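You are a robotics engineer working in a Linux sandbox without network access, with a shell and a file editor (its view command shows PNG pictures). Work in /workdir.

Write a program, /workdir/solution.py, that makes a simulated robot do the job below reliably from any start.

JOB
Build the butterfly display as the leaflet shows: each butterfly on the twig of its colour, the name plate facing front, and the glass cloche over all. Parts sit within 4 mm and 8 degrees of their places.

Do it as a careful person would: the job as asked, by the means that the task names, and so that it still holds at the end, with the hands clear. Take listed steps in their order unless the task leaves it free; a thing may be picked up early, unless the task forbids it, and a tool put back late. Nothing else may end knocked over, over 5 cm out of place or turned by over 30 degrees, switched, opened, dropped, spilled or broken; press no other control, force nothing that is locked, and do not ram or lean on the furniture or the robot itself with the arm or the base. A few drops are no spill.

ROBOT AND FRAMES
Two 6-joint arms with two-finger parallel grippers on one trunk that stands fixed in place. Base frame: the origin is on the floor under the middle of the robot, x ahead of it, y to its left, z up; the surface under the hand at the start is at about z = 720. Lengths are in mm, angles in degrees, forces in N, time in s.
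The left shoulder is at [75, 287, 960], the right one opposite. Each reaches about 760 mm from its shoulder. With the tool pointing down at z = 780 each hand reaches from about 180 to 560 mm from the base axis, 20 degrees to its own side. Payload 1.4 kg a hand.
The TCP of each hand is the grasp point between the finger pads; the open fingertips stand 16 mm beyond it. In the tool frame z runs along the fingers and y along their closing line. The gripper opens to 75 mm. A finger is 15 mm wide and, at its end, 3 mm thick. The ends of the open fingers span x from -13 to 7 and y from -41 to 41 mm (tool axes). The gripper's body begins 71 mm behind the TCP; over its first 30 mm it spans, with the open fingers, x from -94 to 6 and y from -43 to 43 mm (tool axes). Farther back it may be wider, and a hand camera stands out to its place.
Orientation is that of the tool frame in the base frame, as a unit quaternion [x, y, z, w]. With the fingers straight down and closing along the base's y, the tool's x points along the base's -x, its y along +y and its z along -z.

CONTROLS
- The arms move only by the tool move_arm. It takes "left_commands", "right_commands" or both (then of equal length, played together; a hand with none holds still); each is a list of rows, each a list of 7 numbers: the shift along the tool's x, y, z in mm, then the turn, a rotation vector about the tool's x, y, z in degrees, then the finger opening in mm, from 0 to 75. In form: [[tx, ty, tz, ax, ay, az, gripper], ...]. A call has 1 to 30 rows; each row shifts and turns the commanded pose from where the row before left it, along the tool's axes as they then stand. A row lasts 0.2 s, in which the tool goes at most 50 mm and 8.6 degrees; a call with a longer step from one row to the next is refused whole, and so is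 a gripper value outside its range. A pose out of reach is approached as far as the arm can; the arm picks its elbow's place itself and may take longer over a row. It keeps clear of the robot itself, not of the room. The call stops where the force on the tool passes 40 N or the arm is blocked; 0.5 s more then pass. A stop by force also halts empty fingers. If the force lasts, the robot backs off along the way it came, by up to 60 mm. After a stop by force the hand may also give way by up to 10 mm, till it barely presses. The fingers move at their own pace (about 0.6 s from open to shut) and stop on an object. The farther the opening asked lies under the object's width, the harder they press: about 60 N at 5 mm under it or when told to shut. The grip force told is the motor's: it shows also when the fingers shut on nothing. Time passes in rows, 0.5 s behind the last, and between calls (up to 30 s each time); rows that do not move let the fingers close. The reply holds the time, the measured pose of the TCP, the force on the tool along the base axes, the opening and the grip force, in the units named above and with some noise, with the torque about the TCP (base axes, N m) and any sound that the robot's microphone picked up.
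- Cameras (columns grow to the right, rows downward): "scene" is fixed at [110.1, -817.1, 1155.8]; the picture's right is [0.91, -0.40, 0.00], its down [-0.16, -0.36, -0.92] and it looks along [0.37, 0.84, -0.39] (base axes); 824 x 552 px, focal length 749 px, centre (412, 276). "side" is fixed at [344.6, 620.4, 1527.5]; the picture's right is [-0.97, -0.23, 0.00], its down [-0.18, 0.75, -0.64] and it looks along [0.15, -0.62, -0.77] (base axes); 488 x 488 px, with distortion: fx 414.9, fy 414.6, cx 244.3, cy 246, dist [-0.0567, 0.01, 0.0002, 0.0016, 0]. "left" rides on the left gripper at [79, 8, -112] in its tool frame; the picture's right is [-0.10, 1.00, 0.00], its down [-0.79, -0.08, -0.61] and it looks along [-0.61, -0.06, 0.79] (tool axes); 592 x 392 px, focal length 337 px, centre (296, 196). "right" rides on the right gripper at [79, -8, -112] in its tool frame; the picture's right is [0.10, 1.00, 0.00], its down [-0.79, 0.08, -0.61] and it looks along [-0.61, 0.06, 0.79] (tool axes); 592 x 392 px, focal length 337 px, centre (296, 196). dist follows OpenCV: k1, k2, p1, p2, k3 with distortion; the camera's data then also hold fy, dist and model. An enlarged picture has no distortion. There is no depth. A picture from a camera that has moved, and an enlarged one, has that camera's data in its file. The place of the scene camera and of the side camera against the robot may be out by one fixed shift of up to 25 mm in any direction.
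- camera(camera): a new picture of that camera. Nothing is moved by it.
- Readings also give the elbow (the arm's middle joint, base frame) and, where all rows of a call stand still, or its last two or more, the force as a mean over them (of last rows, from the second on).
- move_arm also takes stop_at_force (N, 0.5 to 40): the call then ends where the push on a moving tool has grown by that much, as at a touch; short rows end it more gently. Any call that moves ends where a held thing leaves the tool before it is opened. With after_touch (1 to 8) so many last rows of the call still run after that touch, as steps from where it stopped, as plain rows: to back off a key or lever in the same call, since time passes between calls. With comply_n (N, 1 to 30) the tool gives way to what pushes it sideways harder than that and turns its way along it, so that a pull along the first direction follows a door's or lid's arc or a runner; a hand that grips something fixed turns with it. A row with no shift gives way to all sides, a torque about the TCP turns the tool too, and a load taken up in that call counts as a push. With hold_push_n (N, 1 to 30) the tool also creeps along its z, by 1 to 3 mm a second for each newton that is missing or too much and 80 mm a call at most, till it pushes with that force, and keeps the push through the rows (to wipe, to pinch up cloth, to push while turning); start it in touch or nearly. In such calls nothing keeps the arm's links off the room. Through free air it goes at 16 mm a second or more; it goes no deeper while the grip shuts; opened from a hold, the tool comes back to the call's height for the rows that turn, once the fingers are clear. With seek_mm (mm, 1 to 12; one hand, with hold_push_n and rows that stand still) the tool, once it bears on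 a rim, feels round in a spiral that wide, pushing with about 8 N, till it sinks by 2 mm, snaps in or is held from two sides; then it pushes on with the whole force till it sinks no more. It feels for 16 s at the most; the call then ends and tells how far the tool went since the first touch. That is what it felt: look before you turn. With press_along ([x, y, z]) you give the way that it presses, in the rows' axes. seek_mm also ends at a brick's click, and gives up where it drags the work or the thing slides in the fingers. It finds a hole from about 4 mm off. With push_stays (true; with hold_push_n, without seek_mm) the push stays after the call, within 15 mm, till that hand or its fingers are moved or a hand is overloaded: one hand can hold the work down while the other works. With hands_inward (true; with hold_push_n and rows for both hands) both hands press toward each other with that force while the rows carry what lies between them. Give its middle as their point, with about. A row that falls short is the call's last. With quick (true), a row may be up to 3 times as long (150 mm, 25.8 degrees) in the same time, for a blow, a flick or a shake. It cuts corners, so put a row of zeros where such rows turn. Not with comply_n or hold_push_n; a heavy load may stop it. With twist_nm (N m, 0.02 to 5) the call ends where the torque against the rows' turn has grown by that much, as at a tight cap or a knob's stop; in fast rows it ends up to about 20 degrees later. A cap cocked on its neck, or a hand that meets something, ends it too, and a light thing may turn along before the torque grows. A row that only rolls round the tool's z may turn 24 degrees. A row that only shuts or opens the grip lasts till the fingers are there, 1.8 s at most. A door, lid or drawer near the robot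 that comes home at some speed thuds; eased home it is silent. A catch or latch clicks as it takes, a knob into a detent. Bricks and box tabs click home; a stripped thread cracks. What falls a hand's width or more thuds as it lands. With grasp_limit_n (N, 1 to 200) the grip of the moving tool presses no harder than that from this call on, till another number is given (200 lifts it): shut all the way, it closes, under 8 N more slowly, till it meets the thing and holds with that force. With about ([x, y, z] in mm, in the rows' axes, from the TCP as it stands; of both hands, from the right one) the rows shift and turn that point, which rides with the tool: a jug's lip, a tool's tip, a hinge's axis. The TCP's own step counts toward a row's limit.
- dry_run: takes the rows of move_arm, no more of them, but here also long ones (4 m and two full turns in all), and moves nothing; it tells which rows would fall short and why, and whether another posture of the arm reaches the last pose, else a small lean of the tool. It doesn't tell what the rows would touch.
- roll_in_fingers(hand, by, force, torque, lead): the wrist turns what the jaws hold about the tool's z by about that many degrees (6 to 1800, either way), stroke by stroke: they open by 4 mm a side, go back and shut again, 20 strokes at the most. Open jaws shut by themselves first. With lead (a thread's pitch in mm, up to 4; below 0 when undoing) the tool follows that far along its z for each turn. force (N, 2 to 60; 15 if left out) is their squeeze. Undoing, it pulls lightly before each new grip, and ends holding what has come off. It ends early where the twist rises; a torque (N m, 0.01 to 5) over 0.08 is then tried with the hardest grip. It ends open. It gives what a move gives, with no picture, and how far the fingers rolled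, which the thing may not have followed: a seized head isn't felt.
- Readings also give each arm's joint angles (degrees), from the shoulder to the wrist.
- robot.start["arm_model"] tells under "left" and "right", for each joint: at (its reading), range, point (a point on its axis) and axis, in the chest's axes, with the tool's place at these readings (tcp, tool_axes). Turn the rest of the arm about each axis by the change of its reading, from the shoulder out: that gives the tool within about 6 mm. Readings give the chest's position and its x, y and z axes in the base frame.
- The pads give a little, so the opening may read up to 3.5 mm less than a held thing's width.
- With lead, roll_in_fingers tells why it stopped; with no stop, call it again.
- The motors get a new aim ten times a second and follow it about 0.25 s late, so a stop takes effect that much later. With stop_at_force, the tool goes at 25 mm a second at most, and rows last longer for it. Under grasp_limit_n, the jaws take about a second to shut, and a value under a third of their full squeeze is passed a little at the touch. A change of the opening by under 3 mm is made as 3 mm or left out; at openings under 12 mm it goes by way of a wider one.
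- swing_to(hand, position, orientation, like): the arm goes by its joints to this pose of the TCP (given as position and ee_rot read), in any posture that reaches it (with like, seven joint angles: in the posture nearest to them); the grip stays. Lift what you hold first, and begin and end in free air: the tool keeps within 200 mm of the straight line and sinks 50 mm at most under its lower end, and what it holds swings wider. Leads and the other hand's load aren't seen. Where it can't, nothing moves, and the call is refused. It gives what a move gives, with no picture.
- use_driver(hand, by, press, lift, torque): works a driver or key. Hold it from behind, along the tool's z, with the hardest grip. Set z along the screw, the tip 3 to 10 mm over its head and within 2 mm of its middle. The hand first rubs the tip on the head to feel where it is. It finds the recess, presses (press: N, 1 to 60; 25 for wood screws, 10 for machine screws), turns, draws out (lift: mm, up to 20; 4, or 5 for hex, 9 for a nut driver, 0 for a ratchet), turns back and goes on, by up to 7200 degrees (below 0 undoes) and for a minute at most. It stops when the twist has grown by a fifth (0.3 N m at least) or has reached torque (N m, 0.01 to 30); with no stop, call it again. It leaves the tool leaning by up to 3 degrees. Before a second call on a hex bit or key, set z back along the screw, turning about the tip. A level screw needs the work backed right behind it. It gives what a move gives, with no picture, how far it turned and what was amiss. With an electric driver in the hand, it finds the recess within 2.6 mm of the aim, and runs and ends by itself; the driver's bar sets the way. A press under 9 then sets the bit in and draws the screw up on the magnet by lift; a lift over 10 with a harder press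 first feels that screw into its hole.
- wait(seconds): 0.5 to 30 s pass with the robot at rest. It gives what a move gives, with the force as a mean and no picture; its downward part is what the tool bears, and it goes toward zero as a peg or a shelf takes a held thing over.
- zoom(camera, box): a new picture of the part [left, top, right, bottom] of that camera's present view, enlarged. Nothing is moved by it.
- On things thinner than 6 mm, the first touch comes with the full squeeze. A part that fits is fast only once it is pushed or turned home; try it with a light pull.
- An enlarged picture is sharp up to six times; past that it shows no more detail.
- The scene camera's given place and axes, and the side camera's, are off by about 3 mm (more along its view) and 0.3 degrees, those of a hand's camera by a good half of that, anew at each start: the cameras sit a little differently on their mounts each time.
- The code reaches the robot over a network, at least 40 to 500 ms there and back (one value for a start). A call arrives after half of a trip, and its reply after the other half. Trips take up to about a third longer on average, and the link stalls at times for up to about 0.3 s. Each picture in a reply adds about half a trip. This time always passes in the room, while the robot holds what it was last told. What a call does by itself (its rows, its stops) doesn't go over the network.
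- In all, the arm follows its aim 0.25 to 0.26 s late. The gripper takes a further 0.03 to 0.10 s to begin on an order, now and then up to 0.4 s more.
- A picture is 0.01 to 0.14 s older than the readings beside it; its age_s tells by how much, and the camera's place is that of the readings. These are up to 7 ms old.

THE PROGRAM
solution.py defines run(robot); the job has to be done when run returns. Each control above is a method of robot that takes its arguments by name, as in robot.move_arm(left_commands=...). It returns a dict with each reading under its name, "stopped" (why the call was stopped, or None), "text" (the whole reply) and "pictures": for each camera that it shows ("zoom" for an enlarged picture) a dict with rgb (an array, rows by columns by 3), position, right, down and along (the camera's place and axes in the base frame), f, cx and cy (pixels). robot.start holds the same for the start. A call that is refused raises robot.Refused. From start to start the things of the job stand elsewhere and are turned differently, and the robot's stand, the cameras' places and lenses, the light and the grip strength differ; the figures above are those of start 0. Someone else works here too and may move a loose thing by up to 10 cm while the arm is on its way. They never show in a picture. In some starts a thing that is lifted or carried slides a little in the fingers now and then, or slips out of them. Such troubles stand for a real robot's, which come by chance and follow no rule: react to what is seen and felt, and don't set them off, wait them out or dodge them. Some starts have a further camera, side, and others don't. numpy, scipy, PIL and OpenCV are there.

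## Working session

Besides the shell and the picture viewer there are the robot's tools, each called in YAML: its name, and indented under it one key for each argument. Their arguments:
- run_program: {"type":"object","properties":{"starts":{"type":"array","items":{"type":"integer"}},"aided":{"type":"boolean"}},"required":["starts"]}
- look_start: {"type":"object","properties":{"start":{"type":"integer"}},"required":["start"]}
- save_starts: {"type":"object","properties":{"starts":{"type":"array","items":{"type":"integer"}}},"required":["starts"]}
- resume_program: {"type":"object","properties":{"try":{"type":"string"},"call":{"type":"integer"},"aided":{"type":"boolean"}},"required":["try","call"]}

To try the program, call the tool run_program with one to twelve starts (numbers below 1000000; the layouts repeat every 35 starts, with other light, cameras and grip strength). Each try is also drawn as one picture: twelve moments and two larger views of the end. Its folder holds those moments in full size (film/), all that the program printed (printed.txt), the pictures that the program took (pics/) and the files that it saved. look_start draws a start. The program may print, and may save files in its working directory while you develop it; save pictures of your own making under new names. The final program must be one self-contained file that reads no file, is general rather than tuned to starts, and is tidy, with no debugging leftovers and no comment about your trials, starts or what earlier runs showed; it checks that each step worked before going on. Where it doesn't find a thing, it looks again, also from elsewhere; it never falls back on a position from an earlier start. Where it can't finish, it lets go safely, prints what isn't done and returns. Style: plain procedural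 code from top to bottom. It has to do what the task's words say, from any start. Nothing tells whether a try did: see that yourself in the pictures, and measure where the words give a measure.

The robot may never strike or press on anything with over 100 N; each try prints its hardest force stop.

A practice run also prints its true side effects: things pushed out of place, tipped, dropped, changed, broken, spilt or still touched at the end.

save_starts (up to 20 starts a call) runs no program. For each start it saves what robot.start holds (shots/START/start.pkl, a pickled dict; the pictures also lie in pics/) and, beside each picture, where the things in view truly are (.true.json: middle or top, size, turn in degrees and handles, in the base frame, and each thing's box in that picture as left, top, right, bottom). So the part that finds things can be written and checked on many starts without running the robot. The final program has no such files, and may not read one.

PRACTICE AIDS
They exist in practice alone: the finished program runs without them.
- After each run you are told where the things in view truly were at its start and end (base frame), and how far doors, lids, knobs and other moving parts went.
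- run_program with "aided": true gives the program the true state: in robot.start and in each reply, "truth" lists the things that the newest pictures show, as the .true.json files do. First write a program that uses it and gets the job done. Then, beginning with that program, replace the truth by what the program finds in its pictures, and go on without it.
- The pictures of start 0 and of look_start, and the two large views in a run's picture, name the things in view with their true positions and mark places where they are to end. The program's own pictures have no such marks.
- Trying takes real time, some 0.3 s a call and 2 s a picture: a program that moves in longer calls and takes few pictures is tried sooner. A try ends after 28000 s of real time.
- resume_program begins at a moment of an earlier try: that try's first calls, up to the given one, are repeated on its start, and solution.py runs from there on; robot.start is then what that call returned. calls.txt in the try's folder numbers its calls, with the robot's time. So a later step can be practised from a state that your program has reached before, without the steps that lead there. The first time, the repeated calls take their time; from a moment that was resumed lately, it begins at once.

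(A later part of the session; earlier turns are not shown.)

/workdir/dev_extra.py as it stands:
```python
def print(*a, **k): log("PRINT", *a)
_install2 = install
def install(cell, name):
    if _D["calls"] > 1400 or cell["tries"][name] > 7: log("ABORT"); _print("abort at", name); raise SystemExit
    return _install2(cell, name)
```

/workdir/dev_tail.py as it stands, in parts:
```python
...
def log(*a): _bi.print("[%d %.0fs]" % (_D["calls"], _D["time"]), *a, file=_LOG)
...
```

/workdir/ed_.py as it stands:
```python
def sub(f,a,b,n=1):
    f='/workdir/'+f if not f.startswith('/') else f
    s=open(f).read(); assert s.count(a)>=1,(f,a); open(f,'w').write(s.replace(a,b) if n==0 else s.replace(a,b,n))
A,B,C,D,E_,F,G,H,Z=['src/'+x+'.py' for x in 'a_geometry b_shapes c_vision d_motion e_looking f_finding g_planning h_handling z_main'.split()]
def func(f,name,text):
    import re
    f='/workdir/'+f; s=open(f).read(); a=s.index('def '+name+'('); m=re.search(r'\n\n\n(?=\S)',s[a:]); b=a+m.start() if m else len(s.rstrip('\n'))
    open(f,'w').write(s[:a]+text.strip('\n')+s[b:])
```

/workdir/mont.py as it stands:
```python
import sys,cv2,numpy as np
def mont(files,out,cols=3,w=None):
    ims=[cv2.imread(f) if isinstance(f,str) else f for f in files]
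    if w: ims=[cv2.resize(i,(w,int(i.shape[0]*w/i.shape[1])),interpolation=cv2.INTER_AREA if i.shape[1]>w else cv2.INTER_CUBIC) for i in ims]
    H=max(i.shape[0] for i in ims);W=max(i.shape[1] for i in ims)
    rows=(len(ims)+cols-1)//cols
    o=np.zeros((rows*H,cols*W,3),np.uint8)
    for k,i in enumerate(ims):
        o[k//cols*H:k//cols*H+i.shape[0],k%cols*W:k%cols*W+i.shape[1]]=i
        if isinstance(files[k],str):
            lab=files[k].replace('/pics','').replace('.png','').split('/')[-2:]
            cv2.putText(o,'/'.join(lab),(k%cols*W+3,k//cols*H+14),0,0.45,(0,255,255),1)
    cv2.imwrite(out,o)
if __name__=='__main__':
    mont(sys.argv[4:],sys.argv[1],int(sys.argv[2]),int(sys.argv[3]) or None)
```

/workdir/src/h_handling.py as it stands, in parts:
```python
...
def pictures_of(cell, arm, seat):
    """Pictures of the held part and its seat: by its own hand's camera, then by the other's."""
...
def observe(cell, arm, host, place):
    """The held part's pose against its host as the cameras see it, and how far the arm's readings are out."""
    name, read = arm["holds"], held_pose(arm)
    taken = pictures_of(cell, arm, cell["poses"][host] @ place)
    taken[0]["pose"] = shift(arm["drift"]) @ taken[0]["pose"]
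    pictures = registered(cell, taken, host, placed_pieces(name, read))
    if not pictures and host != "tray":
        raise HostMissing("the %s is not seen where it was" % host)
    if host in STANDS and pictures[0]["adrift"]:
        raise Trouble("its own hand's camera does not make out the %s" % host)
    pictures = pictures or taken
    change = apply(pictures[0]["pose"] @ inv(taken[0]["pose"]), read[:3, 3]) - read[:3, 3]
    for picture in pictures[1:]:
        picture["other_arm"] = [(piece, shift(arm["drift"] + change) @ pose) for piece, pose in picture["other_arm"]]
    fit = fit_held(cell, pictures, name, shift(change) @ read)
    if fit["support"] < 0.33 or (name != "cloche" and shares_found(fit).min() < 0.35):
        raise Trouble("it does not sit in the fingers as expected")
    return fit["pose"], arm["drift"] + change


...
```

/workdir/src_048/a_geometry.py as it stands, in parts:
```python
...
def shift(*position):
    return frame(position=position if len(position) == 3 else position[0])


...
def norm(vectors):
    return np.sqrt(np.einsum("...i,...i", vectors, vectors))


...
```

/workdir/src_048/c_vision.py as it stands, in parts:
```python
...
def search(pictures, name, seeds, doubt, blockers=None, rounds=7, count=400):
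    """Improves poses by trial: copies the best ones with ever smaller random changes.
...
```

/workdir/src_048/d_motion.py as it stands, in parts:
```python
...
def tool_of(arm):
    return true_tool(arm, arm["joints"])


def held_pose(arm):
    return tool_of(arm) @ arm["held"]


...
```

```bash
cd /workdir && cat dev_tail.py | cut -c1-260; cat devlib.py | cut -c1-200; cat sh.py | cut -c1-200
```

```text
# ======================================================= development logging
import pickle as _pk, time as _tm, traceback as _tb, os as _os
np.set_printoptions(precision=2, suppress=True, linewidth=200)
_D = dict(n=0, calls=0, t0=_tm.time(), time=0, cell=None)
_LOG = open("log.txt", "w", buffering=1)
import builtins as _bi
def log(*a): _bi.print("[%d %.0fs]" % (_D["calls"], _D["time"]), *a, file=_LOG)
def _show(pose): return np.r_[pose[:3, 3], turn_of(pose)]
class _Proxy:
    def __init__(s, r): s.r = r; s.start = r.start; s.Refused = r.Refused
    def __getattr__(s, name):
        def f(**k):
            r = getattr(s.r, name)(**k); _D["calls"] += 1; _D["reply"] = r; _D["time"] = r.get("time", _D["time"])
            if name == "move_arm":
                h = "left" if "left_commands" in k else "right"
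                _D.setdefault("moves", []).append((_D["calls"], h, k, {a: b for a, b in r.items() if a != "pictures"}, _D["cell"]["arms"][h]["command"].copy()))
                odd = [l for l in r["text"].split("\n") if ":" not in l or any(w in l.lower() for w in ("reach", "short", "sound", "heard", "thud", "click", "seek", "felt"))]
                if r["stopped"] or odd: log("   !", h, r["stopped"], odd)
            return r
        return f
_PIECES = {id(p): i for i, p in enumerate([*FINGERS[-1], *FINGERS[1], *PALM, *ARM_PIECES.values()])}
_photograph = photograph
def photograph(cell, arm, point, radius):
    p = _photograph(cell, arm, point, radius); p["n"] = _D["calls"]; shot = _D["reply"]["pictures"]["zoom"]
    cv2.imwrite("p%04d.png" % p["n"], shot["rgb"][:, :, ::-1])
    _pk.dump(dict(shot={a: b for a, b in shot.items() if a != "rgb"}, pose=p["pose"], hand=arm["hand"], point=point, radius=radius, arms=cell["arms"], poses=cell["poses"],
                  blockers=[(_PIECES[id(a)], p["pose"] @ b) for a, b in p["fingers"]] + [(_PIECES[id(a)], b) for a, b in p["other_arm"]]), open("p%04d.pkl" % p["n"], "wb"))
    return p
def _trace(name, fmt):
    g = globals().get(name)
    if g is None: return
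    def f(*a, **k):
        t = _tm.time()
        try: r = g(*a, **k)
        except Trouble as e: log(name, "TROUBLE", e); raise
        try: log(name, fmt(r, *a, **k), "(%.1fs)" % (_tm.time() - t))
        except Exception as e: log(name, "fmt error", repr(e))
        return r
    globals()[name] = f
def _record(pictures, name, pose):
    _D.setdefault("fits", []).append((_D["calls"], [p.get("n") for p in pictures], [dict(name=name, pose=pose)], [p["pose"] for p in pictures]))
    return "#%d %s" % (len(_D["fits"]) - 1, [p.get("n") for p in pictures])
_fit_edges = fit_edges
def fit_edges(pictures, name, *a, **k):
    r = _fit_edges(pictures, name, *a, **k); _D["last"] = (_D.get("last", []) + [r])[-16:]; return r
def _match_text(r, cell, pictures, name, pose, doubt, slack=None):
    f = [f for f in _D["last"] if np.allclose(f["pose"], r[0])][0]
    return "%s %s %s d%s r%.2f s%.2f" % (_record(f["pictures"], name, r[0]), name, _show(r[0]).round(1), np.r_[r[0][:3, 3] - pose[:3, 3], turn_of(r[0] @ inv(pose))].round(1), r[1], f["support"])
def _reg_text(r, cell, pictures, host, blockers=()):
    if r is None: return "%s %s NONE" % (_record(pictures, host, cell["poses"][host]), host)
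    c = cell["poses"][host][:3, 3]
    return "%s %s s%.2f tilt %.1f yaw %.1f %s" % (_record(r, host, cell["poses"][host]), host, _D["last"][-1]["support"], tilt_of(cell["poses"][host]), turn_of(cell["poses"][host])[2], " ".join(str((apply(a["pose"] @ inv(b["pose"]), c) - c).round(1)) for a, b 
_match = match
_trace("match", _match_text)
_trace("registered", _reg_text)
_trace("fit_held", lambda r, cell, pictures, name, start: "%s s%.2f d%s" % (_record(r["pictures"], name, r["pose"]).split(" [")[0], r["support"], _show(inv(start) @ r["pose"]).round(1)))
_trace("observe", lambda r, cell, arm, host, place: "off %s drift %s" % (_show(inv(cell["poses"][host] @ place) @ r[0]).round(1), r[1].round(1)))
_trace("follow_base", lambda r, cell, pictures: "%s fit %s s%.2f" % (_show(cell["poses"]["base"]).round(1), _show(_D["last"][-1]["pose"]).round(1), _D["last"][-1]["support"]))
_guesses, _loud = guesses, match
def guesses(cell, pictures, name):
    global match
    match = _match
    try: g = _guesses(cell, pictures, name)
    finally: match = _loud
    log("guesses", name, np.array([x[1] for x in g]), (middle_of(name, g[0][0]).round(), "tilt %.0f" % tilt_of(g[0][0])) if g else None); return g
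def _grip_text(T):
    y = heading(T[:, 1]) - 90; d = spin(2, -y) @ T
    return "%s y%.0f p%.0f" % ((T @ [0, 0, 14, 1])[:3].round().astype(int), wrap(y), np.degrees(np.arctan2(d[0, 2], -d[2, 2])))
_trace("plan", lambda m, cell, name, *a, **k: m and "%s merit %.0f %s %s %s" % (name, m["merit"] + 20, m["hand"], _grip_text(m["tool"]), "" if m["final"] else "STOP HANDOVER" if m["end"] is None else "STOP %s" % _show(m["end"]).round()))
_trace("plan_hand_over", lambda r, cell, giver: "%s w%.0f %s at %s" % (r[1]["hand"], r[1]["width"], _grip_text(r[1]["tool"]), _show(r[0]).round()))
_trace("take", lambda r, cell, name, move: "width %.1f" % cell["arms"][move["hand"]]["width"])
_trace("sink", lambda r, cell, arm, host, place, entry: "%s" % (held_pose(arm)[:3, 3] - (cell["poses"][host] @ place)[:3, 3]).round(1))
_trace("is_seated", lambda r, cell, name: "%s %s %s" % (name, r, _show(inv(seat_of(cell, name)) @ cell["poses"][name]).round(1)))
for _n in ("put", "locate", "set_down", "review", "straighten"): _trace(_n, lambda r, *a, **k: "")
_install = install
def install(cell, name):
    _pk.dump({k: v for k, v in cell.items() if k != "robot"}, open("cp%04d.pkl" % _D["calls"], "wb")); log("=====", name)
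    return _install(cell, name)
_print = _bi.print
def print(*a, **k):
    if "file" not in k: log("PRINT", *a)
    _print(*a, **k)
_trace("calibrate", lambda r, cell, arm: (r, arm["hand"], arm["offsets"], arm["lead"], _show(arm["mount"]), _show(inv(arm["lens"]) @ arm["camera"])))
_new_arm = new_arm
_send = send
def send(cell, *a, **k):
    _D["cell"] = cell
    return _send(cell, *a, **k)
exec(open("/workdir/dev_extra.py").read())
_run = run
def run(robot):
    try: _run(_Proxy(robot))
    except SystemExit: pass
    except Exception: log(_tb.format_exc()); print(_tb.format_exc().strip().split("\n")[-1])
    finally:
        _pk.dump({k: _D.get(k) for k in ("fits", "moves")}, open("log.pkl", "wb"))
        print("calls", _D["calls"], "robot time %.0f" % _D["time"], "real %.0f" % (_tm.time() - _D["t0"]), "cpu %.0f" % _tm.process_time(), "rss", __import__("resource").getrusage(0).ru_maxrss // 1024)
# development helpers on top of the production modules
import glob,pickle,time,sys,os
sys.path.insert(0,'/workdir')
for f in sorted(glob.glob('/workdir/src/*.py')): exec(compile(open(f).read(),f,'exec'))
from mont import mont
np.set_printoptions(precision=2,suppress=True,linewidth=170)
def draw(picture,bodies,blockers=(),scale=1,cam=None,crop=None):
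    p=dict(picture); p['pose']=picture['pose'] if cam is None else cam
    I=np.clip(np.maximum(np.exp(p['log'])-.04,0)[:,:,::-1]**.75*255,0,255).astype('u1'); I=cv2.resize(I,None,fx=scale,fy=scale,interpolation=cv2.INTER_CUBIC)
    for b in bodies:
        oth=[x for o in bodies if o is not b for x in placed_pieces(o['name'],o['pose'])]
        X=outline(p,b['name'],b['pose'],oth+list(blockers))[0]
        for u in (project(p,apply(b['pose'],X))+.5)*scale-.5: cv2.circle(I,tuple((u*4).astype(int)),4,(255,255,0),-1,cv2.LINE_AA,2)
    return I
def old(run):
    import meas
    out={}
    for n,p in meas.loadc(run).items():
        if p['cam'] not in HANDS: continue
        w=p['last'][p['cam']+'_width']
        out[n]=lambda p=p,w=w:picture_from(dict(p,rgb=meas.img(p)),p['T'],np.ones(3),[(a,p['tool'][p['cam']]@b) for a,b in hand_pieces(w)[:8]])
    return out
def show(pose): return np.r_[pose[:3,3],turn_of(pose)]
_ALL=[*FINGERS[-1],*FINGERS[1],*PALM,*ARM_PIECES.values()]
def rundir(r): return glob.glob(f'/workdir/runs/{r:03d}_*')[0] if isinstance(r,int) else f'/workdir/runs/{r[0]:03d}_start{r[1]}'
def numbers(r): return sorted(int(f[-8:-4]) for f in glob.glob(rundir(r)+'/p[0-9]*.pkl'))
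def meta(r,n):
    m=pickle.load(open(f'{rundir(r)}/p{n:04d}.pkl','rb'))
    for a in m['arms'].values(): a.setdefault('lead',np.zeros(2))
    return m
def pic(r,n,balance=None):
    m=meta(r,n); rgb=cv2.imread(f'{rundir(r)}/p{n:04d}.png')[:,:,::-1]
    p=picture_from(dict(m['shot'],rgb=rgb),m['pose'],m['point'],m['arms'][m['hand']]['balance'] if balance is None else balance,[(_ALL[i],inv(m['pose'])@b) for i,b in m['blockers'][:8]],[(_ALL[i],b) f
def true_base(s):
    import json
    b=[x for x in json.load(open(glob.glob(f'/workdir/shots/{s}/pics/*scene.true.json')[0]))['things'] if 'base' in x['name']][0]
    return shift(*b['centre'][:2],765)@spin(2,b['yaw']+90)
# sh.py RUN START items...   item = #fit  or picture number
import sys
from devlib import *
r=(int(sys.argv[1]),int(sys.argv[2])); L=pickle.load(open(rundir(r)+'/log.pkl','rb')); out=[]; W=int(os.environ.get('W',592)); COLS=int(os.environ.get('C',3))
for it in sys.argv[3:]:
    if it[0]=='f':
        call,ns,bodies,cams=L['fits'][int(it[1:])]
        for n,cam in zip(ns,cams):
            p=pic(r,n); I=draw(p,bodies,(),1,cam) if not os.environ.get('RAW') else draw(p,[]); out.append((I,f'{it} p{n} {p["hand"]}'))
    else: p=pic(r,int(it)); out.append((draw(p,[]),f'p{it} {p["hand"]}'))
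ims=[]
for I,t in out:
    I=cv2.resize(I,(W,W*392//592),interpolation=cv2.INTER_AREA if W<592 else cv2.INTER_CUBIC); cv2.putText(I,t,(4,14),0,.5,(0,255,255),1); ims.append(I)
while len(ims)%COLS: ims.append(ims[0]*0)
cv2.imwrite('/workdir/v/a.png',np.vstack([np.hstack(ims[i:i+COLS]) for i in range(0,len(ims),COLS)]))
```

```bash
cd /workdir && cat > e1.py <<'E'
from ed_ import *
sub(H,'''    """The held part's pose against its host as the cameras see it, and how far the arm's readings are out."""
    name, read = arm["holds"], held_pose(arm)
    taken = pictures_of(cell, arm, cell["poses"][host] @ place)
    taken[0]["pose"] = shift(arm["drift"]) @ taken[0]["pose"]
''','''    """The held part's pose against its host as the cameras see it, and the readings' error in the tool's axes."""
    name, read, axes = arm["holds"], held_pose(arm), tool_of(arm)[:3, :3]
    taken, drift = pictures_of(cell, arm, cell["poses"][host] @ place), axes @ arm["drift"]
    taken[0]["pose"] = shift(drift) @ taken[0]["pose"]
''')
sub(H,'shift(arm["drift"] + change) @ pose','shift(drift + change) @ pose')
sub(H,'return fit["pose"], arm["drift"] + change','return fit["pose"], axes.T @ (drift + change)')
E
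python3 e1.py; grep -n "drift" src/*.py | cut -c1-160; cat > gl.py <<'E'
import glob,re,numpy as np,collections
n=0
for d in sorted(glob.glob('runs/04[0-35789]_*')):
    try: L=open(d+'/log.txt').read().splitlines()
    except: continue
    g=collections.defaultdict(list)
    for l in L:
        m=re.search(r'match #(\d+) \[(\d+)\] ([a-z ]+) \[([^\]]*)\] d\[([^\]]*)\] r([\d.]+) s([\d.]+)',l)
        if m: g[(m.group(2),m.group(3))].append((np.array(m.group(4).split(),float)[:3],np.array(m.group(5).split(),float)[:3],float(m.group(6)),float(m.group(7))))
    for k,v in g.items():
        n+=1
        if len(v)==9:
            b=max(v,key=lambda x:x[2])
            if np.linalg.norm(b[0]-v[0][0])>2 or b[2]<.3: print(d[5:8],d[14:],k,'first r%.2f s%.2f |d|%.1f  best r%.2f s%.2f apart %.1f'%(v[0][2],v[0][3],np.linalg.norm(v[0][1]),b[2],b[3],np.linalg.norm(b[0]-v[0][0])))
print(n)
E
python3 gl.py
```

```text
src/d_motion.py:26:                holds=None, held=None, drift=np.zeros(3), gripped=0.0, load=0.0,
src/f_finding.py:178:    A picture in which the host should be seen, but is not, is marked as adrift.
src/f_finding.py:200:    return [dict(view, pose=cell["poses"][host] @ inv(fit["pose"]) @ view["pose"], adrift=adrift)
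src/f_finding.py:201:            for view, adrift in zip(fit["pictures"], fit["found"] < 0.8 * enough * (fit["sought"] - 10))]
src/h_handling.py:87:    arm.update(holds=name, held=held, drift=np.zeros(3), watched=np.zeros(3), gripped=arm["width"],
src/h_handling.py:167:    taken, drift = pictures_of(cell, arm, cell["poses"][host] @ place), axes @ arm["drift"]
src/h_handling.py:168:    taken[0]["pose"] = shift(drift) @ taken[0]["pose"]
src/h_handling.py:172:    if host in STANDS and pictures[0]["adrift"]:
src/h_handling.py:177:        picture["other_arm"] = [(piece, shift(drift + change) @ pose) for piece, pose in picture["other_arm"]]
src/h_handling.py:181:    return fit["pose"], axes.T @ (drift + change)
src/h_handling.py:187:    pose, arm["drift"] = observe(cell, arm, host, place)
040 211 ('467', 'orange butterfly') first r0.44 s0.58 |d|0.8  best r0.45 s0.57 apart 3.9
040 220 ('218', 'name plate') first r0.35 s0.25 |d|0.8  best r0.42 s0.58 apart 7.0
042 176 ('855', 'teal butterfly') first r0.29 s0.44 |d|5.6  best r0.29 s0.44 apart 0.0
043 194 ('134', 'snail') first r0.00 s0.00 |d|1.0  best r0.00 s0.00 apart 0.0
043 194 ('279', 'name plate') first r0.31 s0.20 |d|1.4  best r0.57 s0.64 apart 5.3
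043 228 ('999', 'purple butterfly') first r0.15 s0.14 |d|0.8  best r0.52 s0.80 apart 6.4
043 228 ('1048', 'teal butterfly') first r0.15 s0.22 |d|6.8  best r0.54 s0.83 apart 9.4
043 269 ('155', 'snail') first r0.00 s0.00 |d|0.1  best r0.05 s0.07 apart 3.9
047 286 ('1316', 'yellow butterfly') first r0.42 s0.69 |d|2.1  best r0.44 s0.73 apart 2.7
048 290 ('216', 'name plate') first r0.43 s0.38 |d|0.8  best r0.44 s0.38 apart 4.0
049 324 ('498', 'upper branch') first r0.11 s0.11 |d|2.2  best r0.12 s0.11 apart 5.1
049 326 ('408', 'white butterfly') first r0.23 s0.60 |d|6.3  best r0.31 s0.84 apart 9.8
1324
```

```bash
cd /workdir && cat src/f_finding.py; python3 build.py
```

```text
# ----------------------------------------------------------------- finding

BUTTERFLIES = [colour + " butterfly" for colour in (*LOWER_SLEEVES, *UPPER_SLEEVES)]
KEY_COLOURS = {"lower branch": ("green", "blue", "orange"), "upper branch": ("purple", "teal", "pink"),
               "toadstool": ("red",), "snail": ("shell",), "fir cone": ("scales",), "name plate": ("gold",),
               **{name: (name.split()[0], "brown") for name in BUTTERFLIES}}
LEFT_PLACES = [(60, 180), (-130, 190), (-140, 380), (-40, 480)]
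RIGHT_PLACES = [(-110, -30), (0, -170), (-50, -330)]
ALL_PLACES = [(x, y) for x in (-150, 50) for y in range(-400, 501, 180)]
LIKELY, SURE = 0.38, 0.55
STANDING, SLIDING, TIGHT = (3, 3, 1, 0.1, 0.1, 0.1), (6, 6, 0.1, 0.01, 0.01, 3), (0.3, 0.04)
FRONT, PIVOT, SHELL, KNOB = np.array([-1.0, 0.0, 0.0]), 9 * UP, 19 * UP, 201 * UP
HOLDERS = {"name plate": shift([(-140, 0, -31)]),
           **dict.fromkeys(BUTTERFLIES, shift([(*at, -31.4) for at in RACK_HOLES]))}
ATTITUDES = frame(Rotation.random(900, 0).as_matrix())
UPRIGHTS = spin(2, np.arange(0, 360, 10.0))
SWEEP = shift(sheet((-120, -120, 0), (240, 0, 0), (0, 240, 0), 6))
STABLE_TILTS = {"fir cone": (0, 90), "snail": (0, 90, 57), "toadstool": (0, 76, 156)}


def attitudes_of(name):
    """Sets of attitudes in which a part may lie; a butterfly's sides look alike, so it is taken to face front."""
    if name in STABLE_TILTS:
        return [turns @ spin(1, tilt) for tilt in STABLE_TILTS[name]
                for turns in np.split(UPRIGHTS, 3 if tilt == 90 else 1)]
    return [turns[turns[:, 0, 0] > 0] if name in BUTTERFLIES else turns for turns in (UPRIGHTS, ATTITUDES)]


def tumbled(pose):
    """The snail standing and lying in all directions, with its shell where it is."""
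    attitudes = np.r_[UPRIGHTS[:1], UPRIGHTS[::3] @ spin(1, 82)]
    return shift(apply(pose, SHELL)) @ attitudes @ shift(-SHELL)


def plausibility(name, pose):
    """Below 1 for a pose in which a part would not rest by itself."""
    unsteady = min(abs(tilt_of(pose) - tilt) for tilt in STABLE_TILTS.get(name, [tilt_of(pose)]))
    return np.interp(unsteady, (15, 35), (1, 0.75))


def best_first(name, found):
    """Sorts (pose, rating) guesses by how well they are rated and how well the part would rest so."""
    return sorted(found, key=lambda guess: -guess[1] * plausibility(name, guess[0]))


def middle_of(name, pose):
    return apply(pose, SHAPES[name]["middle"])


def focus_of(name, pose, margin):
    """The middle and the radius of the ball that a close picture of a part has to show."""
    if name == "cloche":
        return apply(pose, KNOB), 27 + margin
    return middle_of(name, pose), SHAPES[name]["radius"] + margin


def in_sight(picture, points, blockers=()):
    seen = inside(picture, project(picture, points))
    seen[seen] = ~unseen(picture, points[seen], blockers)
    return seen


def height_over_floor(name, poses):
    corners = SHAPES[name]["hull"]["corners"] @ np.swapaxes(poses[..., :3, :3], -1, -2) + poses[..., None, :3, 3]
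    return (corners[..., 2] - floor_under(corners)).min(axis=-1)


def is_free(point, known):
    """Whether a point lies clear of the known things."""
    return all(norm(apply(pose, SHAPES[name]["cloud"]) - point).min() > 6
               for name, pose in known.items() if name != "tray")


def glimpses(pictures, colour, size, known):
    """Points at which patches of a colour, about size mm across, line up in the pictures."""
    heights, lines = np.arange(-42, 150, 2.0), []
    pieces = [piece for name, pose in known.items() if name != "tray" for piece in placed_pieces(name, pose)]
    alike = [(pose @ piece["middle"])[:3] for piece, pose in pieces if piece["colour"] == colour]
    for picture in pictures:
        eye = picture["pose"][:3, 3]
        for ray, area in zip(*blobs(picture, colour, (0.3 * size / 700) ** 2)):
            line = eye + np.outer((heights - eye[2]) / min(ray[2], -0.3), ray)
            explained = any(norm(np.cross(point - eye, ray)) < 7 for point in alike)
            if ray[2] < -0.3 and 0.35 < np.sqrt(area) * norm(line[0] - eye) / size < 3 and not explained:
                lines.append(np.c_[line, np.full(len(line), 0.6 if hidden(eye, line[:1], pieces)[0] else 1)])
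    if not lines:
        return []
    points, weights = np.split(np.concatenate(lines[:300]), [3], axis=1)
    agreed, count = np.zeros(len(points)), np.full(len(points), 1.0)
    for picture in pictures:
        near, wide = (patch_likeness(picture, colour, points, share * size) for share in (0.6, 3))
        seen = in_sight(picture, points)
        agreed, count = agreed + seen * (near - wide), count + seen
    scores = (weights[:, 0] * agreed / count * (np.abs(points[:, 0] + 10) < 280) * (np.abs(points[:, 1]) < 650)
              * ((points[:, 2] < 45) | (norm(points[:, :2]) < 110)))
    chosen = []
    for index in np.argsort(-scores)[:1500]:
        point = points[index]
        if scores[index] > 0.07 and len(chosen) < 7 and all(norm(point - each) > size for each in chosen):
            if is_free(point, known):
                chosen.append(point)
    return chosen


def wing_colour(pictures, name, pose, spot_sets):
    """The colour that most of a butterfly's wing spots show, if any shows clearly."""
    wings = [spots[(colours == name.split()[0]) & (spots[:, 6] > 0)] for spots, colours in spot_sets]
    votes = {colour: colour_scores(pictures, [(spots, np.full(len(spots), colour)) for spots in wings],
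                                   pose[None], 0.5)[0] for colour in (*LOWER_SLEEVES, *UPPER_SLEEVES)}
    return max(votes, key=votes.get) if max(votes.values()) > 0.3 else None


def rating_of(name, fit, blockers):
    """From 0 to 1, how well the pictures bear out a fitted part's outline and each of its colours."""
    pictures, pose = fit["pictures"], fit["pose"]
    spot_sets = [spots_in_sight(picture, name, pose, blockers) for picture in pictures]
    shares = [(max(agreed[0], 0) + 3) / (seen[0] + 5)
              for colour, (agreed, seen) in colour_tallies(pictures, spot_sets, pose[None], 0.5).items()
              if colour not in FAINT] or [0.6]
    rating = np.sqrt(np.exp(np.mean(np.log(shares))) * fit["support"])
    if name in BUTTERFLIES and pose[2, 3] < 10:
        rating *= {name.split()[0]: 1, None: 0.75}.get(wing_colour(pictures, name, pose, spot_sets), 0.4)
    return rating


def match(cell, pictures, name, pose, doubt, slack=(0.9, 0.15)):
    """Fits a part near a pose to the pictures; gives its pose and a rating from 0 to 1."""
    def best_from(poses):
        fits = [fit_edges(pictures, name, start, doubt, blockers, slack=slack) for start in poses]
        return max(((fit["pose"], rating_of(name, fit, blockers)) for fit in fits), key=lambda guess: guess[1])

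    blockers = standing_pieces(cell, [name])
    starts = [pose, search(pictures, name, [pose], doubt, blockers)[0]]
    if name == "snail" and len(pictures) > 1:
        starts += [*pose @ UPRIGHTS[6::6], *starts[1] @ UPRIGHTS[3::6]]
    best = best_from(starts)
    if name in BUTTERFLIES and len(pictures) > 1 and pose[2, 3] > 10 and best[1] < 0.68:
        turned = best_from(pose @ spin(2, np.array([-48, -32, -16, 16, 32, 48])))
        return turned if turned[1] > best[1] + 0.06 else best
    return best


def note_move(cell, name, change):
    """Notes that a thing has moved, and with it all that is seated on it."""
    cell["poses"][name] = change @ cell["poses"][name]
    for part in cell["done"]:
        if SEATS[part][0] == name and part in cell["poses"]:
            note_move(cell, part, change)


def host_fit(pictures, host, pose, blockers, reaches=NEAR):
    """Fits the cameras to a host that stands at a pose; a branch may have turned and tipped in its socket."""
    return fit_edges(pictures, host, pose, (0.1, 2 if host in STANDS else 0.3), blockers, reaches,
                     (reaches[0] / 2, 0.15))


def host_starts(picture, host, pose, blockers):
    """The poses from which a host is sought, each with its reaches and a handicap; the likeliest first."""
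    yield pose, NEAR, 0
    by_colour = search([picture], host, [pose], (6, 0.1), blockers)[0]
    handicap = 0.03 + 0.006 * norm(middle_of(host, by_colour) - middle_of(host, pose))
    yield by_colour, NEAR, handicap
    if host in STANDS:
        turns = np.r_[np.outer((0, -4, 4, -8, 8), UP), ring(4, 0, sides=6)]
        for start, extra in ((pose, 0), (by_colour, handicap)):
            pivot = apply(start, PIVOT)
            upright = moved(start, np.r_[0, 0, 0, turn_of(swing(start[:3, 2], UP))], pivot)
            for turned in moved(upright, np.c_[0 * turns, turns], pivot):
                yield turned, NEAR, 0.04 + extra
    yield pose, FAR, 0.2 if host in STANDS else 0.05


def registered(cell, pictures, host, blockers=()):
    """The pictures with their cameras placed by a host that they show; None if they do not show it.

    A picture in which the host should be seen, but is not, is marked as adrift.
    """
    known, blockers = cell["poses"][host], standing_pieces(cell, [host]) + list(blockers)
    enough, fits = 0.35 if host == "base" else 0.5, []
    for picture in pictures:
        best = dict(support=enough, pose=known, pictures=[picture])
        for start, reaches, handicap in host_starts(picture, host, known, blockers):
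            fit = host_fit([picture], host, start, blockers, reaches)
            best = max(best, dict(fit, support=fit["support"] - handicap), key=lambda each: each["support"])
            if best["support"] > 0.72 or not fit["sought"][0]:
                break
        fits.append(best)
    if all(each["support"] == enough for each in fits):
        return None
    joint = []
    for pose in (each["pose"] for each in fits if each["support"] > enough):
        views = [dict(each["pictures"][0], pose=shift(middle_of(host, pose) - middle_of(host, each["pose"]))
                      @ each["pictures"][0]["pose"]) for each in fits]
        joint.append(host_fit(views, host, pose, blockers))
    fit = max(joint, key=lambda each: each["support"])
    if host in STANDS:
        note_move(cell, host, shift(apply(known, PIVOT) - apply(fit["pose"], PIVOT)) @ fit["pose"] @ inv(known))
    return [dict(view, pose=cell["poses"][host] @ inv(fit["pose"]) @ view["pose"], adrift=adrift)
            for view, adrift in zip(fit["pictures"], fit["found"] < 0.8 * enough * (fit["sought"] - 10))]


def follow_leads(cell, pictures, name, leads, known):
    """The poses clear of known things that (point, seed poses, weight) leads come to, with ratings, best first."""
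    found = []
    for point, seeds, weight in leads:
        views = [picture for picture in pictures if in_sight(picture, point[None])[0]]
        views = sorted(views, key=lambda view: norm(view["pose"][:3, 3] - point))[:4]
        if name in STABLE_TILTS and views and norm(point[:2]) > 110:
            way = unit(sum(unit(view["pose"][:3, 3] - point) for view in views))
            seeds = np.r_[seeds, shift(np.outer(-height_over_floor(name, seeds), way / way[2])) @ seeds]
        heights = height_over_floor(name, seeds)
        seeds = seeds[(heights > -8) & ((heights < 20) | (norm(point[:2]) < 110))]
        if len(seeds) and views:
            doubt = (2, 8) if len(seeds) > 1 else (1, 2)
            pose, score = search(views, name, seeds, doubt, rounds=5, count=160)
            if is_free(middle_of(name, pose), known):
                found.append((pose, score * weight, views))
    found = sorted(found, key=lambda guess: -guess[1])[:5]
    return best_first(name, [match(cell, views, name, pose, (2, 6)) for pose, _, views in found])


def guesses(cell, pictures, name):
    """Poses that a part may have anywhere in these pictures, with their ratings, best first."""
    if name == "cloche":
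        return [cloche_guess(cell, pictures)]
    leads = [(middle_of(name, pose), pose[None], 1) for pose in HOLDERS.get(name, ())]
    found = follow_leads(cell, pictures, name, leads, {})
    known = {other: pose for other, pose in cell["poses"].items() if other not in (name, "cloche")}
    for colour in KEY_COLOURS[name]:
        if found and found[0][1] * plausibility(name, found[0][0]) > 0.68:
            break
        corners = np.concatenate([piece["corners"] for piece in SHAPES[name]["pieces"] if piece["colour"] == colour])
        key, size = (corners.min(axis=0) + corners.max(axis=0)) / 2, min(np.ptp(corners, axis=0).max(), 25)
        leads = [(point, shift(point) @ turns @ shift(-key), 0.95 ** rank)
                 for rank, point in enumerate(glimpses(pictures, colour, size, known)) for turns in attitudes_of(name)]
        found = best_first(name, found + follow_leads(cell, pictures, name, leads, known))
    return found


def cloche_guess(cell, pictures):
    """The pose of the cloche upright on the tray, found by its rim, and its rating."""
    places = shift(sheet((-150, 100, TRAY), (330, 0, 0), (0, 430, 0), 4))
    scores = colour_scores(pictures, [SPOTS["cloche"]] * len(pictures), places, 3)
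    pose, _ = search(pictures, "cloche", places[np.argsort(-scores)[:25]], (2, 2, 0.5, 0, 0, 0))
    return match(cell, pictures, "cloche", pose, STANDING)


def nearer_arm(cell, point):
    return min(cell["arms"].values(), key=lambda arm: norm(apply(arm["mount"], SHOULDER[arm["hand"]]) - point))


def survey(cell, places, count, side=np.zeros(3), arm=None):
    """Wide pictures of these places on the table, by this arm or else by the nearer one."""
    pictures = []
    for place in places:
        point = np.r_[place, -20.0]
        pictures += look_at(cell, arm or nearer_arm(cell, point), point, 150, count, (340, 400), side)
    return pictures


def mind_cloche(cell, point):
    """Looks where the cloche stands now, if a hand at this point could meet it."""
    known = cell["poses"].get("cloche", shift(50, 350, TRAY))[:3, 3]
    if norm((point - known)[:2]) < 330:
        pictures = look_at(cell, nearer_arm(cell, known), known, 190, 2, (380, 420, 460))
        pose, rating = cloche_guess(cell, pictures)
        if rating > SURE - 0.1:
            cell["poses"]["cloche"] = pose


def follow_base(cell, pictures):
    """Notes where the base stands, if the pictures show that it has been moved; tells whether they show it."""
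    known = cell["poses"]["base"]
    places = {name: inv(known) @ cell["poses"][name] for name in cell["done"]}

    def fit_from(start):
        blockers = [piece for name, place in places.items() for piece in placed_pieces(name, start @ place)]
        return fit_edges(pictures, "base", start, SLIDING, blockers, FAR)

    def best_of(poses):
        scores = sum(colour_scores(pictures, [SPOTS[name]] * len(pictures), poses @ place, 2)
                     for name, place in dict(places, base=np.eye(4)).items())
        return poses[scores.argmax()]

    fit = fit_from(known)
    if fit["support"] < 0.6:
        fit = fit_from(best_of(SWEEP @ known))
        fit = fit_from(best_of(fit["pose"] @ spin(2, np.arange(-60, 60, 1.5))))
    change = inv(known) @ fit["pose"]
    if fit["support"] > 0.6 and (norm(change[:2, 3]) > 2.5 or abs(turn_of(change)[2]) > 1.5):
        note_move(cell, "base", fit["pose"] @ inv(known))
    return fit["support"] > 0.6


def seek_base(cell):
    """Looks for the base with a free hand, round where it was last seen."""
    arm = next(arm for arm in cell["arms"].values() if not arm["holds"])
    follow_base(cell, look_at(cell, arm, cell["poses"]["base"][:3, 3], 190, 3, (380, 420, 460)))


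def survey_tray(cell, arm, places, side=np.zeros(3)):
    """Pictures of places on the tray; where the base stood off its place, the arm's frame is set by the tray."""
    pictures = survey(cell, places, 2, side, arm)
    swept = search(pictures, "tray", SWEEP @ spin(2, heading(arm["mount"][:, 0])), (4, 4, 0, 0, 0, 2))[0]
    fits = [fit_edges(pictures, "tray", start, SLIDING, reaches=FAR)
            for start in (np.eye(4), inv(cell["poses"]["base"]), swept)]
    best = max(fits, key=lambda fit: fit["support"])
    if best["support"] < fits[0]["support"] + 0.15 or norm(best["pose"][:2, 3]) < 8:
        return pictures
    arm["mount"] = inv(best["pose"]) @ arm["mount"]
    cell["poses"]["base"] = inv(best["pose"])
    return survey(cell, places, 2, side, arm)


def take_stock(cell):
    """Looks over the tray and notes where each part lies, or seems to."""
    pictures = survey_tray(cell, cell["arms"]["left"], LEFT_PLACES)
    pose, rating = cloche_guess(cell, pictures)
    if rating > SURE - 0.1:
        cell["poses"]["cloche"] = pose
    pictures += survey_tray(cell, cell["arms"]["right"], RIGHT_PLACES, FRONT)
    for name in sorted(KEY_COLOURS, key=lambda name: name in RINGS):
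        for pose, rating in guesses(cell, pictures, name)[:1]:
            if rating > LIKELY:
                cell["poses"][name] = pose


def inspect(cell, name, pose):
    """Looks closely at a place where a part should be; tells whether it is there."""
    (point, radius), host = focus_of(name, pose, 25), SEATS[name][0]
    near = host in cell["poses"] and norm(seat_of(cell, name)[:3, 3] - pose[:3, 3]) < 15
    arm, side = nearer_arm(cell, point), pose[:3, :3] @ FRONT * (name in HOLDERS and not near)
    if name == "cloche" and not near:
        pictures = look_at(cell, arm, pose[:3, 3], 105, 3, (300, 350, 400, 450))
    else:
        pictures = look_at(cell, arm, point, radius, 2 + (name in RINGS), (200, 250, 320, 380),
                           -side if side[2] < -0.4 else side)
    if near:
        pictures = registered(cell, pictures, host, placed_pieces(name, pose)) or pictures
    pose, rating = match(cell, pictures, name, pose, STANDING if name == "cloche" else (2, 5))
    if near and rating > SURE - 0.1:
        cell["poses"][name] = pose
        return True
    if rating * plausibility(name, pose) < 0.72:
        pose, rating = best_first(name, [(pose, rating)] + guesses(cell, pictures, name))[0]
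    if name == "snail" and not near:
        pose, rating = best_first(name, [match(cell, pictures, name, each, (2, 6))
                                         for each in (pose, *tumbled(pose))])[0]
    if name in RINGS and tilt_of(pose) < 22 and not near:
        pose = moved(pose, np.r_[0, 0, 0, turn_of(swing(pose[:3, 2], UP))], middle_of(name, pose))
    sure = rating > SURE + {"cloche": -0.1, "name plate": 0.08}.get(name, 0)
    if sure:
        cell["poses"][name] = pose
    return sure


def locate(cell, name):
    """Makes sure where a part lies: where it was last seen, else round there, else anywhere."""
    if name in cell["poses"]:
        last = cell["poses"][name] if name == "cloche" else cell["poses"].pop(name)
        cell["hints"][name] = middle_of(name, last)[:2]
        if inspect(cell, name, last):
            return
    hint = cell["hints"].get(name, (-40, -250 if name in HOLDERS else 300))
    for place in [hint] + sorted(ALL_PLACES, key=lambda place: norm(np.subtract(place, hint))):
        for pose, rating in guesses(cell, survey(cell, [place], 3), name)[:2]:
            if rating > LIKELY and inspect(cell, name, pose):
                return
    raise Trouble("it was not found")
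2519 lines
```

run_program:
  starts: [350,353,354,357,362,363]

```text
start 350: the program ran to its end; ended at 1220 s after 885 calls; force stops 0; side effects: none; picture: runs/050_start350/film.png
truly, at the start (base frame, mm): round cloche base middle [496.0, -50.0, 747.0], turned -90.0 degrees; lower branch middle [428.0, 141.0, 765.0], turned -90.0 degrees; blue butterfly middle [474.0, -310.0, 763.0], turned -90.0 degrees; orange butterfly middle [549.0, -340.0, 763.0], turned -90.0 degrees; white butterfly middle [399.0, -354.0, 763.0], turned -90.0 degrees; green butterfly middle [550.0, -190.0, 763.0], turned -90.0 degrees; upper branch middle [336.0, 126.0, 764.0], turned -72.0 degrees; yellow butterfly middle [399.0, -429.0, 763.0], turned -90.0 degrees; red butterfly middle [550.0, -265.0, 763.0], turned -90.0 degrees; pink butterfly middle [399.0, -279.0, 763.0], turned -90.0 degrees; teal butterfly middle [474.0, -385.0, 763.0], turned -90.0 degrees; purple butterfly middle [475.0, -235.0, 763.0], turned -90.0 degrees; snail shell middle [435.0, 267.0, 744.0], turned -57.0 degrees; toadstool middle [363.0, 394.0, 750.0], turned -180.0 degrees; fir cone middle [348.0, 285.0, 751.0], turned 143.0 degrees; butterfly name plate middle [356.0, -49.0, 748.0], turned -90.0 degrees
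truly, at the end (base frame, mm): round cloche base middle [496.0, -50.0, 747.0], turned -90.0 degrees; lower branch middle [516.0, -50.0, 784.0], turned -89.0 degrees; blue butterfly middle [497.0, 3.0, 816.0], turned -89.0 degrees; orange butterfly middle [499.0, -101.0, 816.0], turned -91.0 degrees; white butterfly middle [538.0, -24.0, 816.0], turned -92.0 degrees; green butterfly middle [541.0, -74.0, 816.0], turned -90.0 degrees; upper branch middle [497.0, -50.0, 837.0], turned -90.0 degrees; yellow butterfly middle [473.0, -20.0, 870.0], turned -90.0 degrees; red butterfly middle [474.0, -81.0, 870.0], turned -89.0 degrees; pink butterfly middle [520.0, -15.0, 870.0], turned -89.0 degrees; teal butterfly middle [520.0, -84.0, 870.0], turned -92.0 degrees; purple butterfly middle [498.0, -51.0, 889.0], turned -89.0 degrees; snail shell middle [462.0, -49.0, 773.0], turned -146.0 degrees; toadstool middle [462.0, -7.0, 778.0], turned -46.0 degrees; fir cone middle [462.0, -93.0, 779.0], turned 171.0 degrees; butterfly name plate middle [436.0, -50.0, 771.0], turned -90.0 degrees

start 353: the program ran to its end; ended at 1274 s after 924 calls; force stops 0; side effects: none; picture: runs/050_start353/film.png
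truly, at the start (base frame, mm): round cloche base middle [522.0, 0.0, 747.0], turned -90.0 degrees; lower branch middle [453.0, 190.0, 765.0], turned -90.0 degrees; blue butterfly middle [502.0, -260.0, 763.0], turned -90.0 degrees; orange butterfly middle [577.0, -290.0, 763.0], turned -90.0 degrees; white butterfly middle [427.0, -305.0, 763.0], turned -90.0 degrees; green butterfly middle [577.0, -140.0, 763.0], turned -90.0 degrees; upper branch middle [594.0, 180.0, 768.0], turned -90.0 degrees; yellow butterfly middle [427.0, -380.0, 763.0], turned -90.0 degrees; red butterfly middle [577.0, -215.0, 763.0], turned -90.0 degrees; pink butterfly middle [427.0, -230.0, 763.0], turned -90.0 degrees; teal butterfly middle [502.0, -335.0, 763.0], turned -90.0 degrees; purple butterfly middle [502.0, -185.0, 763.0], turned -90.0 degrees; snail shell middle [505.0, 465.0, 735.0], turned -18.0 degrees; toadstool middle [382.0, 328.0, 750.0], turned -58.0 degrees; fir cone middle [394.0, 458.0, 742.0], turned -117.0 degrees; butterfly name plate middle [382.0, 0.0, 748.0], turned -90.0 degrees
truly, at the end (base frame, mm): round cloche base middle [522.0, 0.0, 747.0], turned -90.0 degrees; lower branch middle [542.0, 0.0, 784.0], turned -91.0 degrees; blue butterfly middle [527.0, 51.0, 816.0], turned -90.0 degrees; orange butterfly middle [527.0, -52.0, 816.0], turned -88.0 degrees; white butterfly middle [566.0, 24.0, 816.0], turned -90.0 degrees; green butterfly middle [565.0, -24.0, 816.0], turned -91.0 degrees; upper branch middle [524.0, 1.0, 837.0], turned -91.0 degrees; yellow butterfly middle [502.0, 30.0, 870.0], turned -89.0 degrees; red butterfly middle [500.0, -28.0, 870.0], turned -87.0 degrees; pink butterfly middle [548.0, 35.0, 870.0], turned -90.0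 degrees; teal butterfly middle [548.0, -32.0, 870.0], turned -90.0 degrees; purple butterfly middle [528.0, 1.0, 889.0], turned -90.0 degrees; snail shell middle [488.0, -1.0, 773.0], turned -41.0 degrees; toadstool middle [488.0, 43.0, 778.0], turned 105.0 degrees; fir cone middle [488.0, -43.0, 779.0], turned -62.0 degrees; butterfly name plate middle [463.0, 0.0, 771.0], turned -90.0 degrees

start 354: the program ran to its end; ended at 1436 s after 922 calls; force stops 0; side effects: none; picture: runs/050_start354/film.png
truly, at the start (base frame, mm): round cloche base middle [479.0, -51.0, 747.0], turned -92.0 degrees; lower branch middle [417.0, 142.0, 765.0], turned -92.0 degrees; blue butterfly middle [449.0, -310.0, 763.0], turned -92.0 degrees; orange butterfly middle [522.0, -343.0, 763.0], turned -92.0 degrees; white butterfly middle [372.0, -352.0, 763.0], turned -92.0 degrees; green butterfly middle [528.0, -193.0, 763.0], turned -92.0 degrees; upper branch middle [557.0, 126.0, 768.0], turned -92.0 degrees; yellow butterfly middle [369.0, -427.0, 763.0], turned -92.0 degrees; red butterfly middle [525.0, -268.0, 763.0], turned -92.0 degrees; pink butterfly middle [375.0, -277.0, 763.0], turned -92.0 degrees; teal butterfly middle [446.0, -385.0, 763.0], turned -92.0 degrees; purple butterfly middle [451.0, -235.0, 763.0], turned -92.0 degrees; snail shell middle [451.0, 463.0, 731.0], turned 35.0 degrees; toadstool middle [342.0, 269.0, 750.0], turned -174.0 degrees; fir cone middle [425.0, 340.0, 751.0], turned 113.0 degrees; butterfly name plate middle [339.0, -45.0, 748.0], turned -92.0 degrees
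truly, at the end (base frame, mm): round cloche base middle [479.0, -51.0, 747.0], turned -92.0 degrees; lower branch middle [498.0, -52.0, 784.0], turned -94.0 degrees; blue butterfly middle [485.0, 3.0, 816.0], turned -93.0 degrees; orange butterfly middle [479.0, -102.0, 816.0], turned -93.0 degrees; white butterfly middle [525.0, -29.0, 816.0], turned -91.0 degrees; green butterfly middle [520.0, -79.0, 816.0], turned -92.0 degrees; upper branch middle [480.0, -50.0, 837.0], turned -93.0 degrees; yellow butterfly middle [459.0, -18.0, 870.0], turned -91.0 degrees; red butterfly middle [456.0, -77.0, 870.0], turned -95.0 degrees; pink butterfly middle [506.0, -18.0, 870.0], turned -93.0 degrees; teal butterfly middle [502.0, -84.0, 870.0], turned -94.0 degrees; purple butterfly middle [484.0, -51.0, 889.0], turned -96.0 degrees; snail shell middle [445.0, -49.0, 773.0], turned -139.0 degrees; toadstool middle [446.0, -6.0, 778.0], turned -46.0 degrees; fir cone middle [443.0, -92.0, 779.0], turned -118.0 degrees; butterfly name plate middle [419.0, -49.0, 771.0], turned -92.0 degrees

start 357: the program ran to its end; ended at 826 s after 490 calls; force stops 11, the hardest at 63 N; side effects: none; picture: runs/050_start357/film.png
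truly, at the start (base frame, mm): round cloche base middle [419.0, -159.0, 747.0], turned -90.0 degrees; lower branch middle [350.0, 31.0, 765.0], turned -90.0 degrees; blue butterfly middle [400.0, -419.0, 763.0], turned -90.0 degrees; orange butterfly middle [476.0, -449.0, 763.0], turned -90.0 degrees; white butterfly middle [326.0, -464.0, 763.0], turned -90.0 degrees; green butterfly middle [475.0, -299.0, 763.0], turned -90.0 degrees; upper branch middle [439.0, 47.0, 764.0], turned 122.0 degrees; yellow butterfly middle [326.0, -539.0, 763.0], turned -90.0 degrees; red butterfly middle [475.0, -374.0, 763.0], turned -90.0 degrees; pink butterfly middle [325.0, -389.0, 763.0], turned -90.0 degrees; teal butterfly middle [401.0, -494.0, 763.0], turned -90.0 degrees; purple butterfly middle [400.0, -344.0, 763.0], turned -90.0 degrees; snail shell middle [342.0, 322.0, 735.0], turned -71.0 degrees; toadstool middle [280.0, 246.0, 750.0], turned -147.0 degrees; fir cone middle [275.0, 128.0, 751.0], turned -44.0 degrees; butterfly name plate middle [279.0, -159.0, 748.0], turned -90.0 degrees
truly, at the end (base frame, mm): round cloche base middle [437.0, -149.0, 747.0], turned -88.0 degrees; lower branch middle [350.0, 31.0, 765.0], turned -92.0 degrees; blue butterfly middle [401.0, -419.0, 763.0], turned -90.0 degrees; orange butterfly middle [476.0, -448.0, 763.0], turned -90.0 degrees; white butterfly middle [326.0, -464.0, 763.0], turned -90.0 degrees; green butterfly middle [476.0, -298.0, 763.0], turned -90.0 degrees; upper branch middle [440.0, 47.0, 764.0], turned 122.0 degrees; yellow butterfly middle [327.0, -539.0, 763.0], turned -90.0 degrees; red butterfly middle [476.0, -373.0, 763.0], turned -90.0 degrees; pink butterfly middle [326.0, -389.0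, 763.0], turned -90.0 degrees; teal butterfly middle [402.0, -494.0, 763.0], turned -90.0 degrees; purple butterfly middle [401.0, -344.0, 763.0], turned -90.0 degrees; snail shell middle [403.0, -150.0, 773.0], turned 163.0 degrees; toadstool middle [401.0, -107.0, 778.0], turned 19.0 degrees; fir cone middle [344.0, -207.0, 739.0], turned 29.0 degrees; butterfly name plate middle [378.0, -151.0, 771.0], turned -88.0 degrees
abort at fir cone

start 362: the program ran to its end; ended at 1326 s after 889 calls; force stops 0; side effects: none; picture: runs/050_start362/film.png
truly, at the start (base frame, mm): round cloche base middle [518.0, -60.0, 747.0], turned -90.0 degrees; lower branch middle [376.0, 158.0, 754.0], turned 20.0 degrees; blue butterfly middle [498.0, -320.0, 763.0], turned -90.0 degrees; orange butterfly middle [573.0, -350.0, 763.0], turned -90.0 degrees; white butterfly middle [423.0, -365.0, 763.0], turned -90.0 degrees; green butterfly middle [573.0, -200.0, 763.0], turned -90.0 degrees; upper branch middle [537.0, 133.0, 764.0], turned 36.0 degrees; yellow butterfly middle [423.0, -440.0, 763.0], turned -90.0 degrees; red butterfly middle [573.0, -275.0, 763.0], turned -90.0 degrees; pink butterfly middle [423.0, -290.0, 763.0], turned -90.0 degrees; teal butterfly middle [498.0, -395.0, 763.0], turned -90.0 degrees; purple butterfly middle [498.0, -245.0, 763.0], turned -90.0 degrees; snail shell middle [374.0, 225.0, 744.0], turned 38.0 degrees; toadstool middle [379.0, 355.0, 750.0], turned 12.0 degrees; fir cone middle [474.0, 427.0, 742.0], turned -4.0 degrees; butterfly name plate middle [378.0, -60.0, 748.0], turned -90.0 degrees
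truly, at the end (base frame, mm): round cloche base middle [518.0, -60.0, 747.0], turned -90.0 degrees; lower branch middle [538.0, -60.0, 784.0], turned -89.0 degrees; blue butterfly middle [521.0, -10.0, 816.0], turned -90.0 degrees; orange butterfly middle [521.0, -112.0, 816.0], turned -91.0 degrees; white butterfly middle [561.0, -33.0, 816.0], turned -90.0 degrees; green butterfly middle [564.0, -86.0, 816.0], turned -89.0 degrees; upper branch middle [519.0, -60.0, 837.0], turned -89.0 degrees; yellow butterfly middle [494.0, -32.0, 870.0], turned -90.0 degrees; red butterfly middle [495.0, -90.0, 870.0], turned -89.0 degrees; pink butterfly middle [541.0, -27.0, 870.0], turned -85.0 degrees; teal butterfly middle [542.0, -94.0, 870.0], turned -91.0 degrees; purple butterfly middle [524.0, -61.0, 889.0], turned -89.0 degrees; snail shell middle [484.0, -60.0, 773.0], turned 153.0 degrees; toadstool middle [484.0, -17.0, 778.0], turned 14.0 degrees; fir cone middle [483.0, -103.0, 779.0], turned -127.0 degrees; butterfly name plate middle [458.0, -60.0, 771.0], turned -90.0 degrees

start 363: the program ran to its end; ended at 1384 s after 937 calls; force stops 0; side effects: none; picture: runs/050_start363/film.png
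truly, at the start (base frame, mm): round cloche base middle [466.0, -101.0, 747.0], turned -90.0 degrees; lower branch middle [420.0, 66.0, 753.0], turned -179.0 degrees; blue butterfly middle [445.0, -361.0, 763.0], turned -90.0 degrees; orange butterfly middle [520.0, -392.0, 763.0], turned -90.0 degrees; white butterfly middle [370.0, -406.0, 763.0], turned -90.0 degrees; green butterfly middle [520.0, -242.0, 763.0], turned -90.0 degrees; upper branch middle [603.0, 76.0, 755.0], turned 28.0 degrees; yellow butterfly middle [370.0, -481.0, 763.0], turned -90.0 degrees; red butterfly middle [520.0, -317.0, 763.0], turned -90.0 degrees; pink butterfly middle [370.0, -331.0, 763.0], turned -90.0 degrees; teal butterfly middle [445.0, -436.0, 763.0], turned -90.0 degrees; purple butterfly middle [445.0, -286.0, 763.0], turned -90.0 degrees; snail shell middle [326.0, 310.0, 744.0], turned -171.0 degrees; toadstool middle [480.0, 377.0, 741.0], turned -151.0 degrees; fir cone middle [331.0, 159.0, 751.0], turned -156.0 degrees; butterfly name plate middle [326.0, -101.0, 748.0], turned -90.0 degrees
truly, at the end (base frame, mm): round cloche base middle [466.0, -101.0, 747.0], turned -90.0 degrees; lower branch middle [486.0, -102.0, 784.0], turned -92.0 degrees; blue butterfly middle [471.0, -51.0, 816.0], turned -93.0 degrees; orange butterfly middle [467.0, -155.0, 816.0], turned -91.0 degrees; white butterfly middle [513.0, -78.0, 816.0], turned -94.0 degrees; green butterfly middle [511.0, -128.0, 816.0], turned -93.0 degrees; upper branch middle [466.0, -102.0, 837.0], turned -90.0 degrees; yellow butterfly middle [441.0, -71.0, 870.0], turned -92.0 degrees; red butterfly middle [442.0, -130.0, 870.0], turned -90.0 degrees; pink butterfly middle [492.0, -68.0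, 870.0], turned -89.0 degrees; teal butterfly middle [490.0, -135.0, 870.0], turned -90.0 degrees; purple butterfly middle [468.0, -103.0, 889.0], turned -90.0 degrees; snail shell middle [432.0, -101.0, 773.0], turned -125.0 degrees; toadstool middle [432.0, -58.0, 778.0], turned -129.0 degrees; fir cone middle [431.0, -145.0, 779.0], turned 26.0 degrees; butterfly name plate middle [406.0, -102.0, 771.0], turned -90.0 degrees
```

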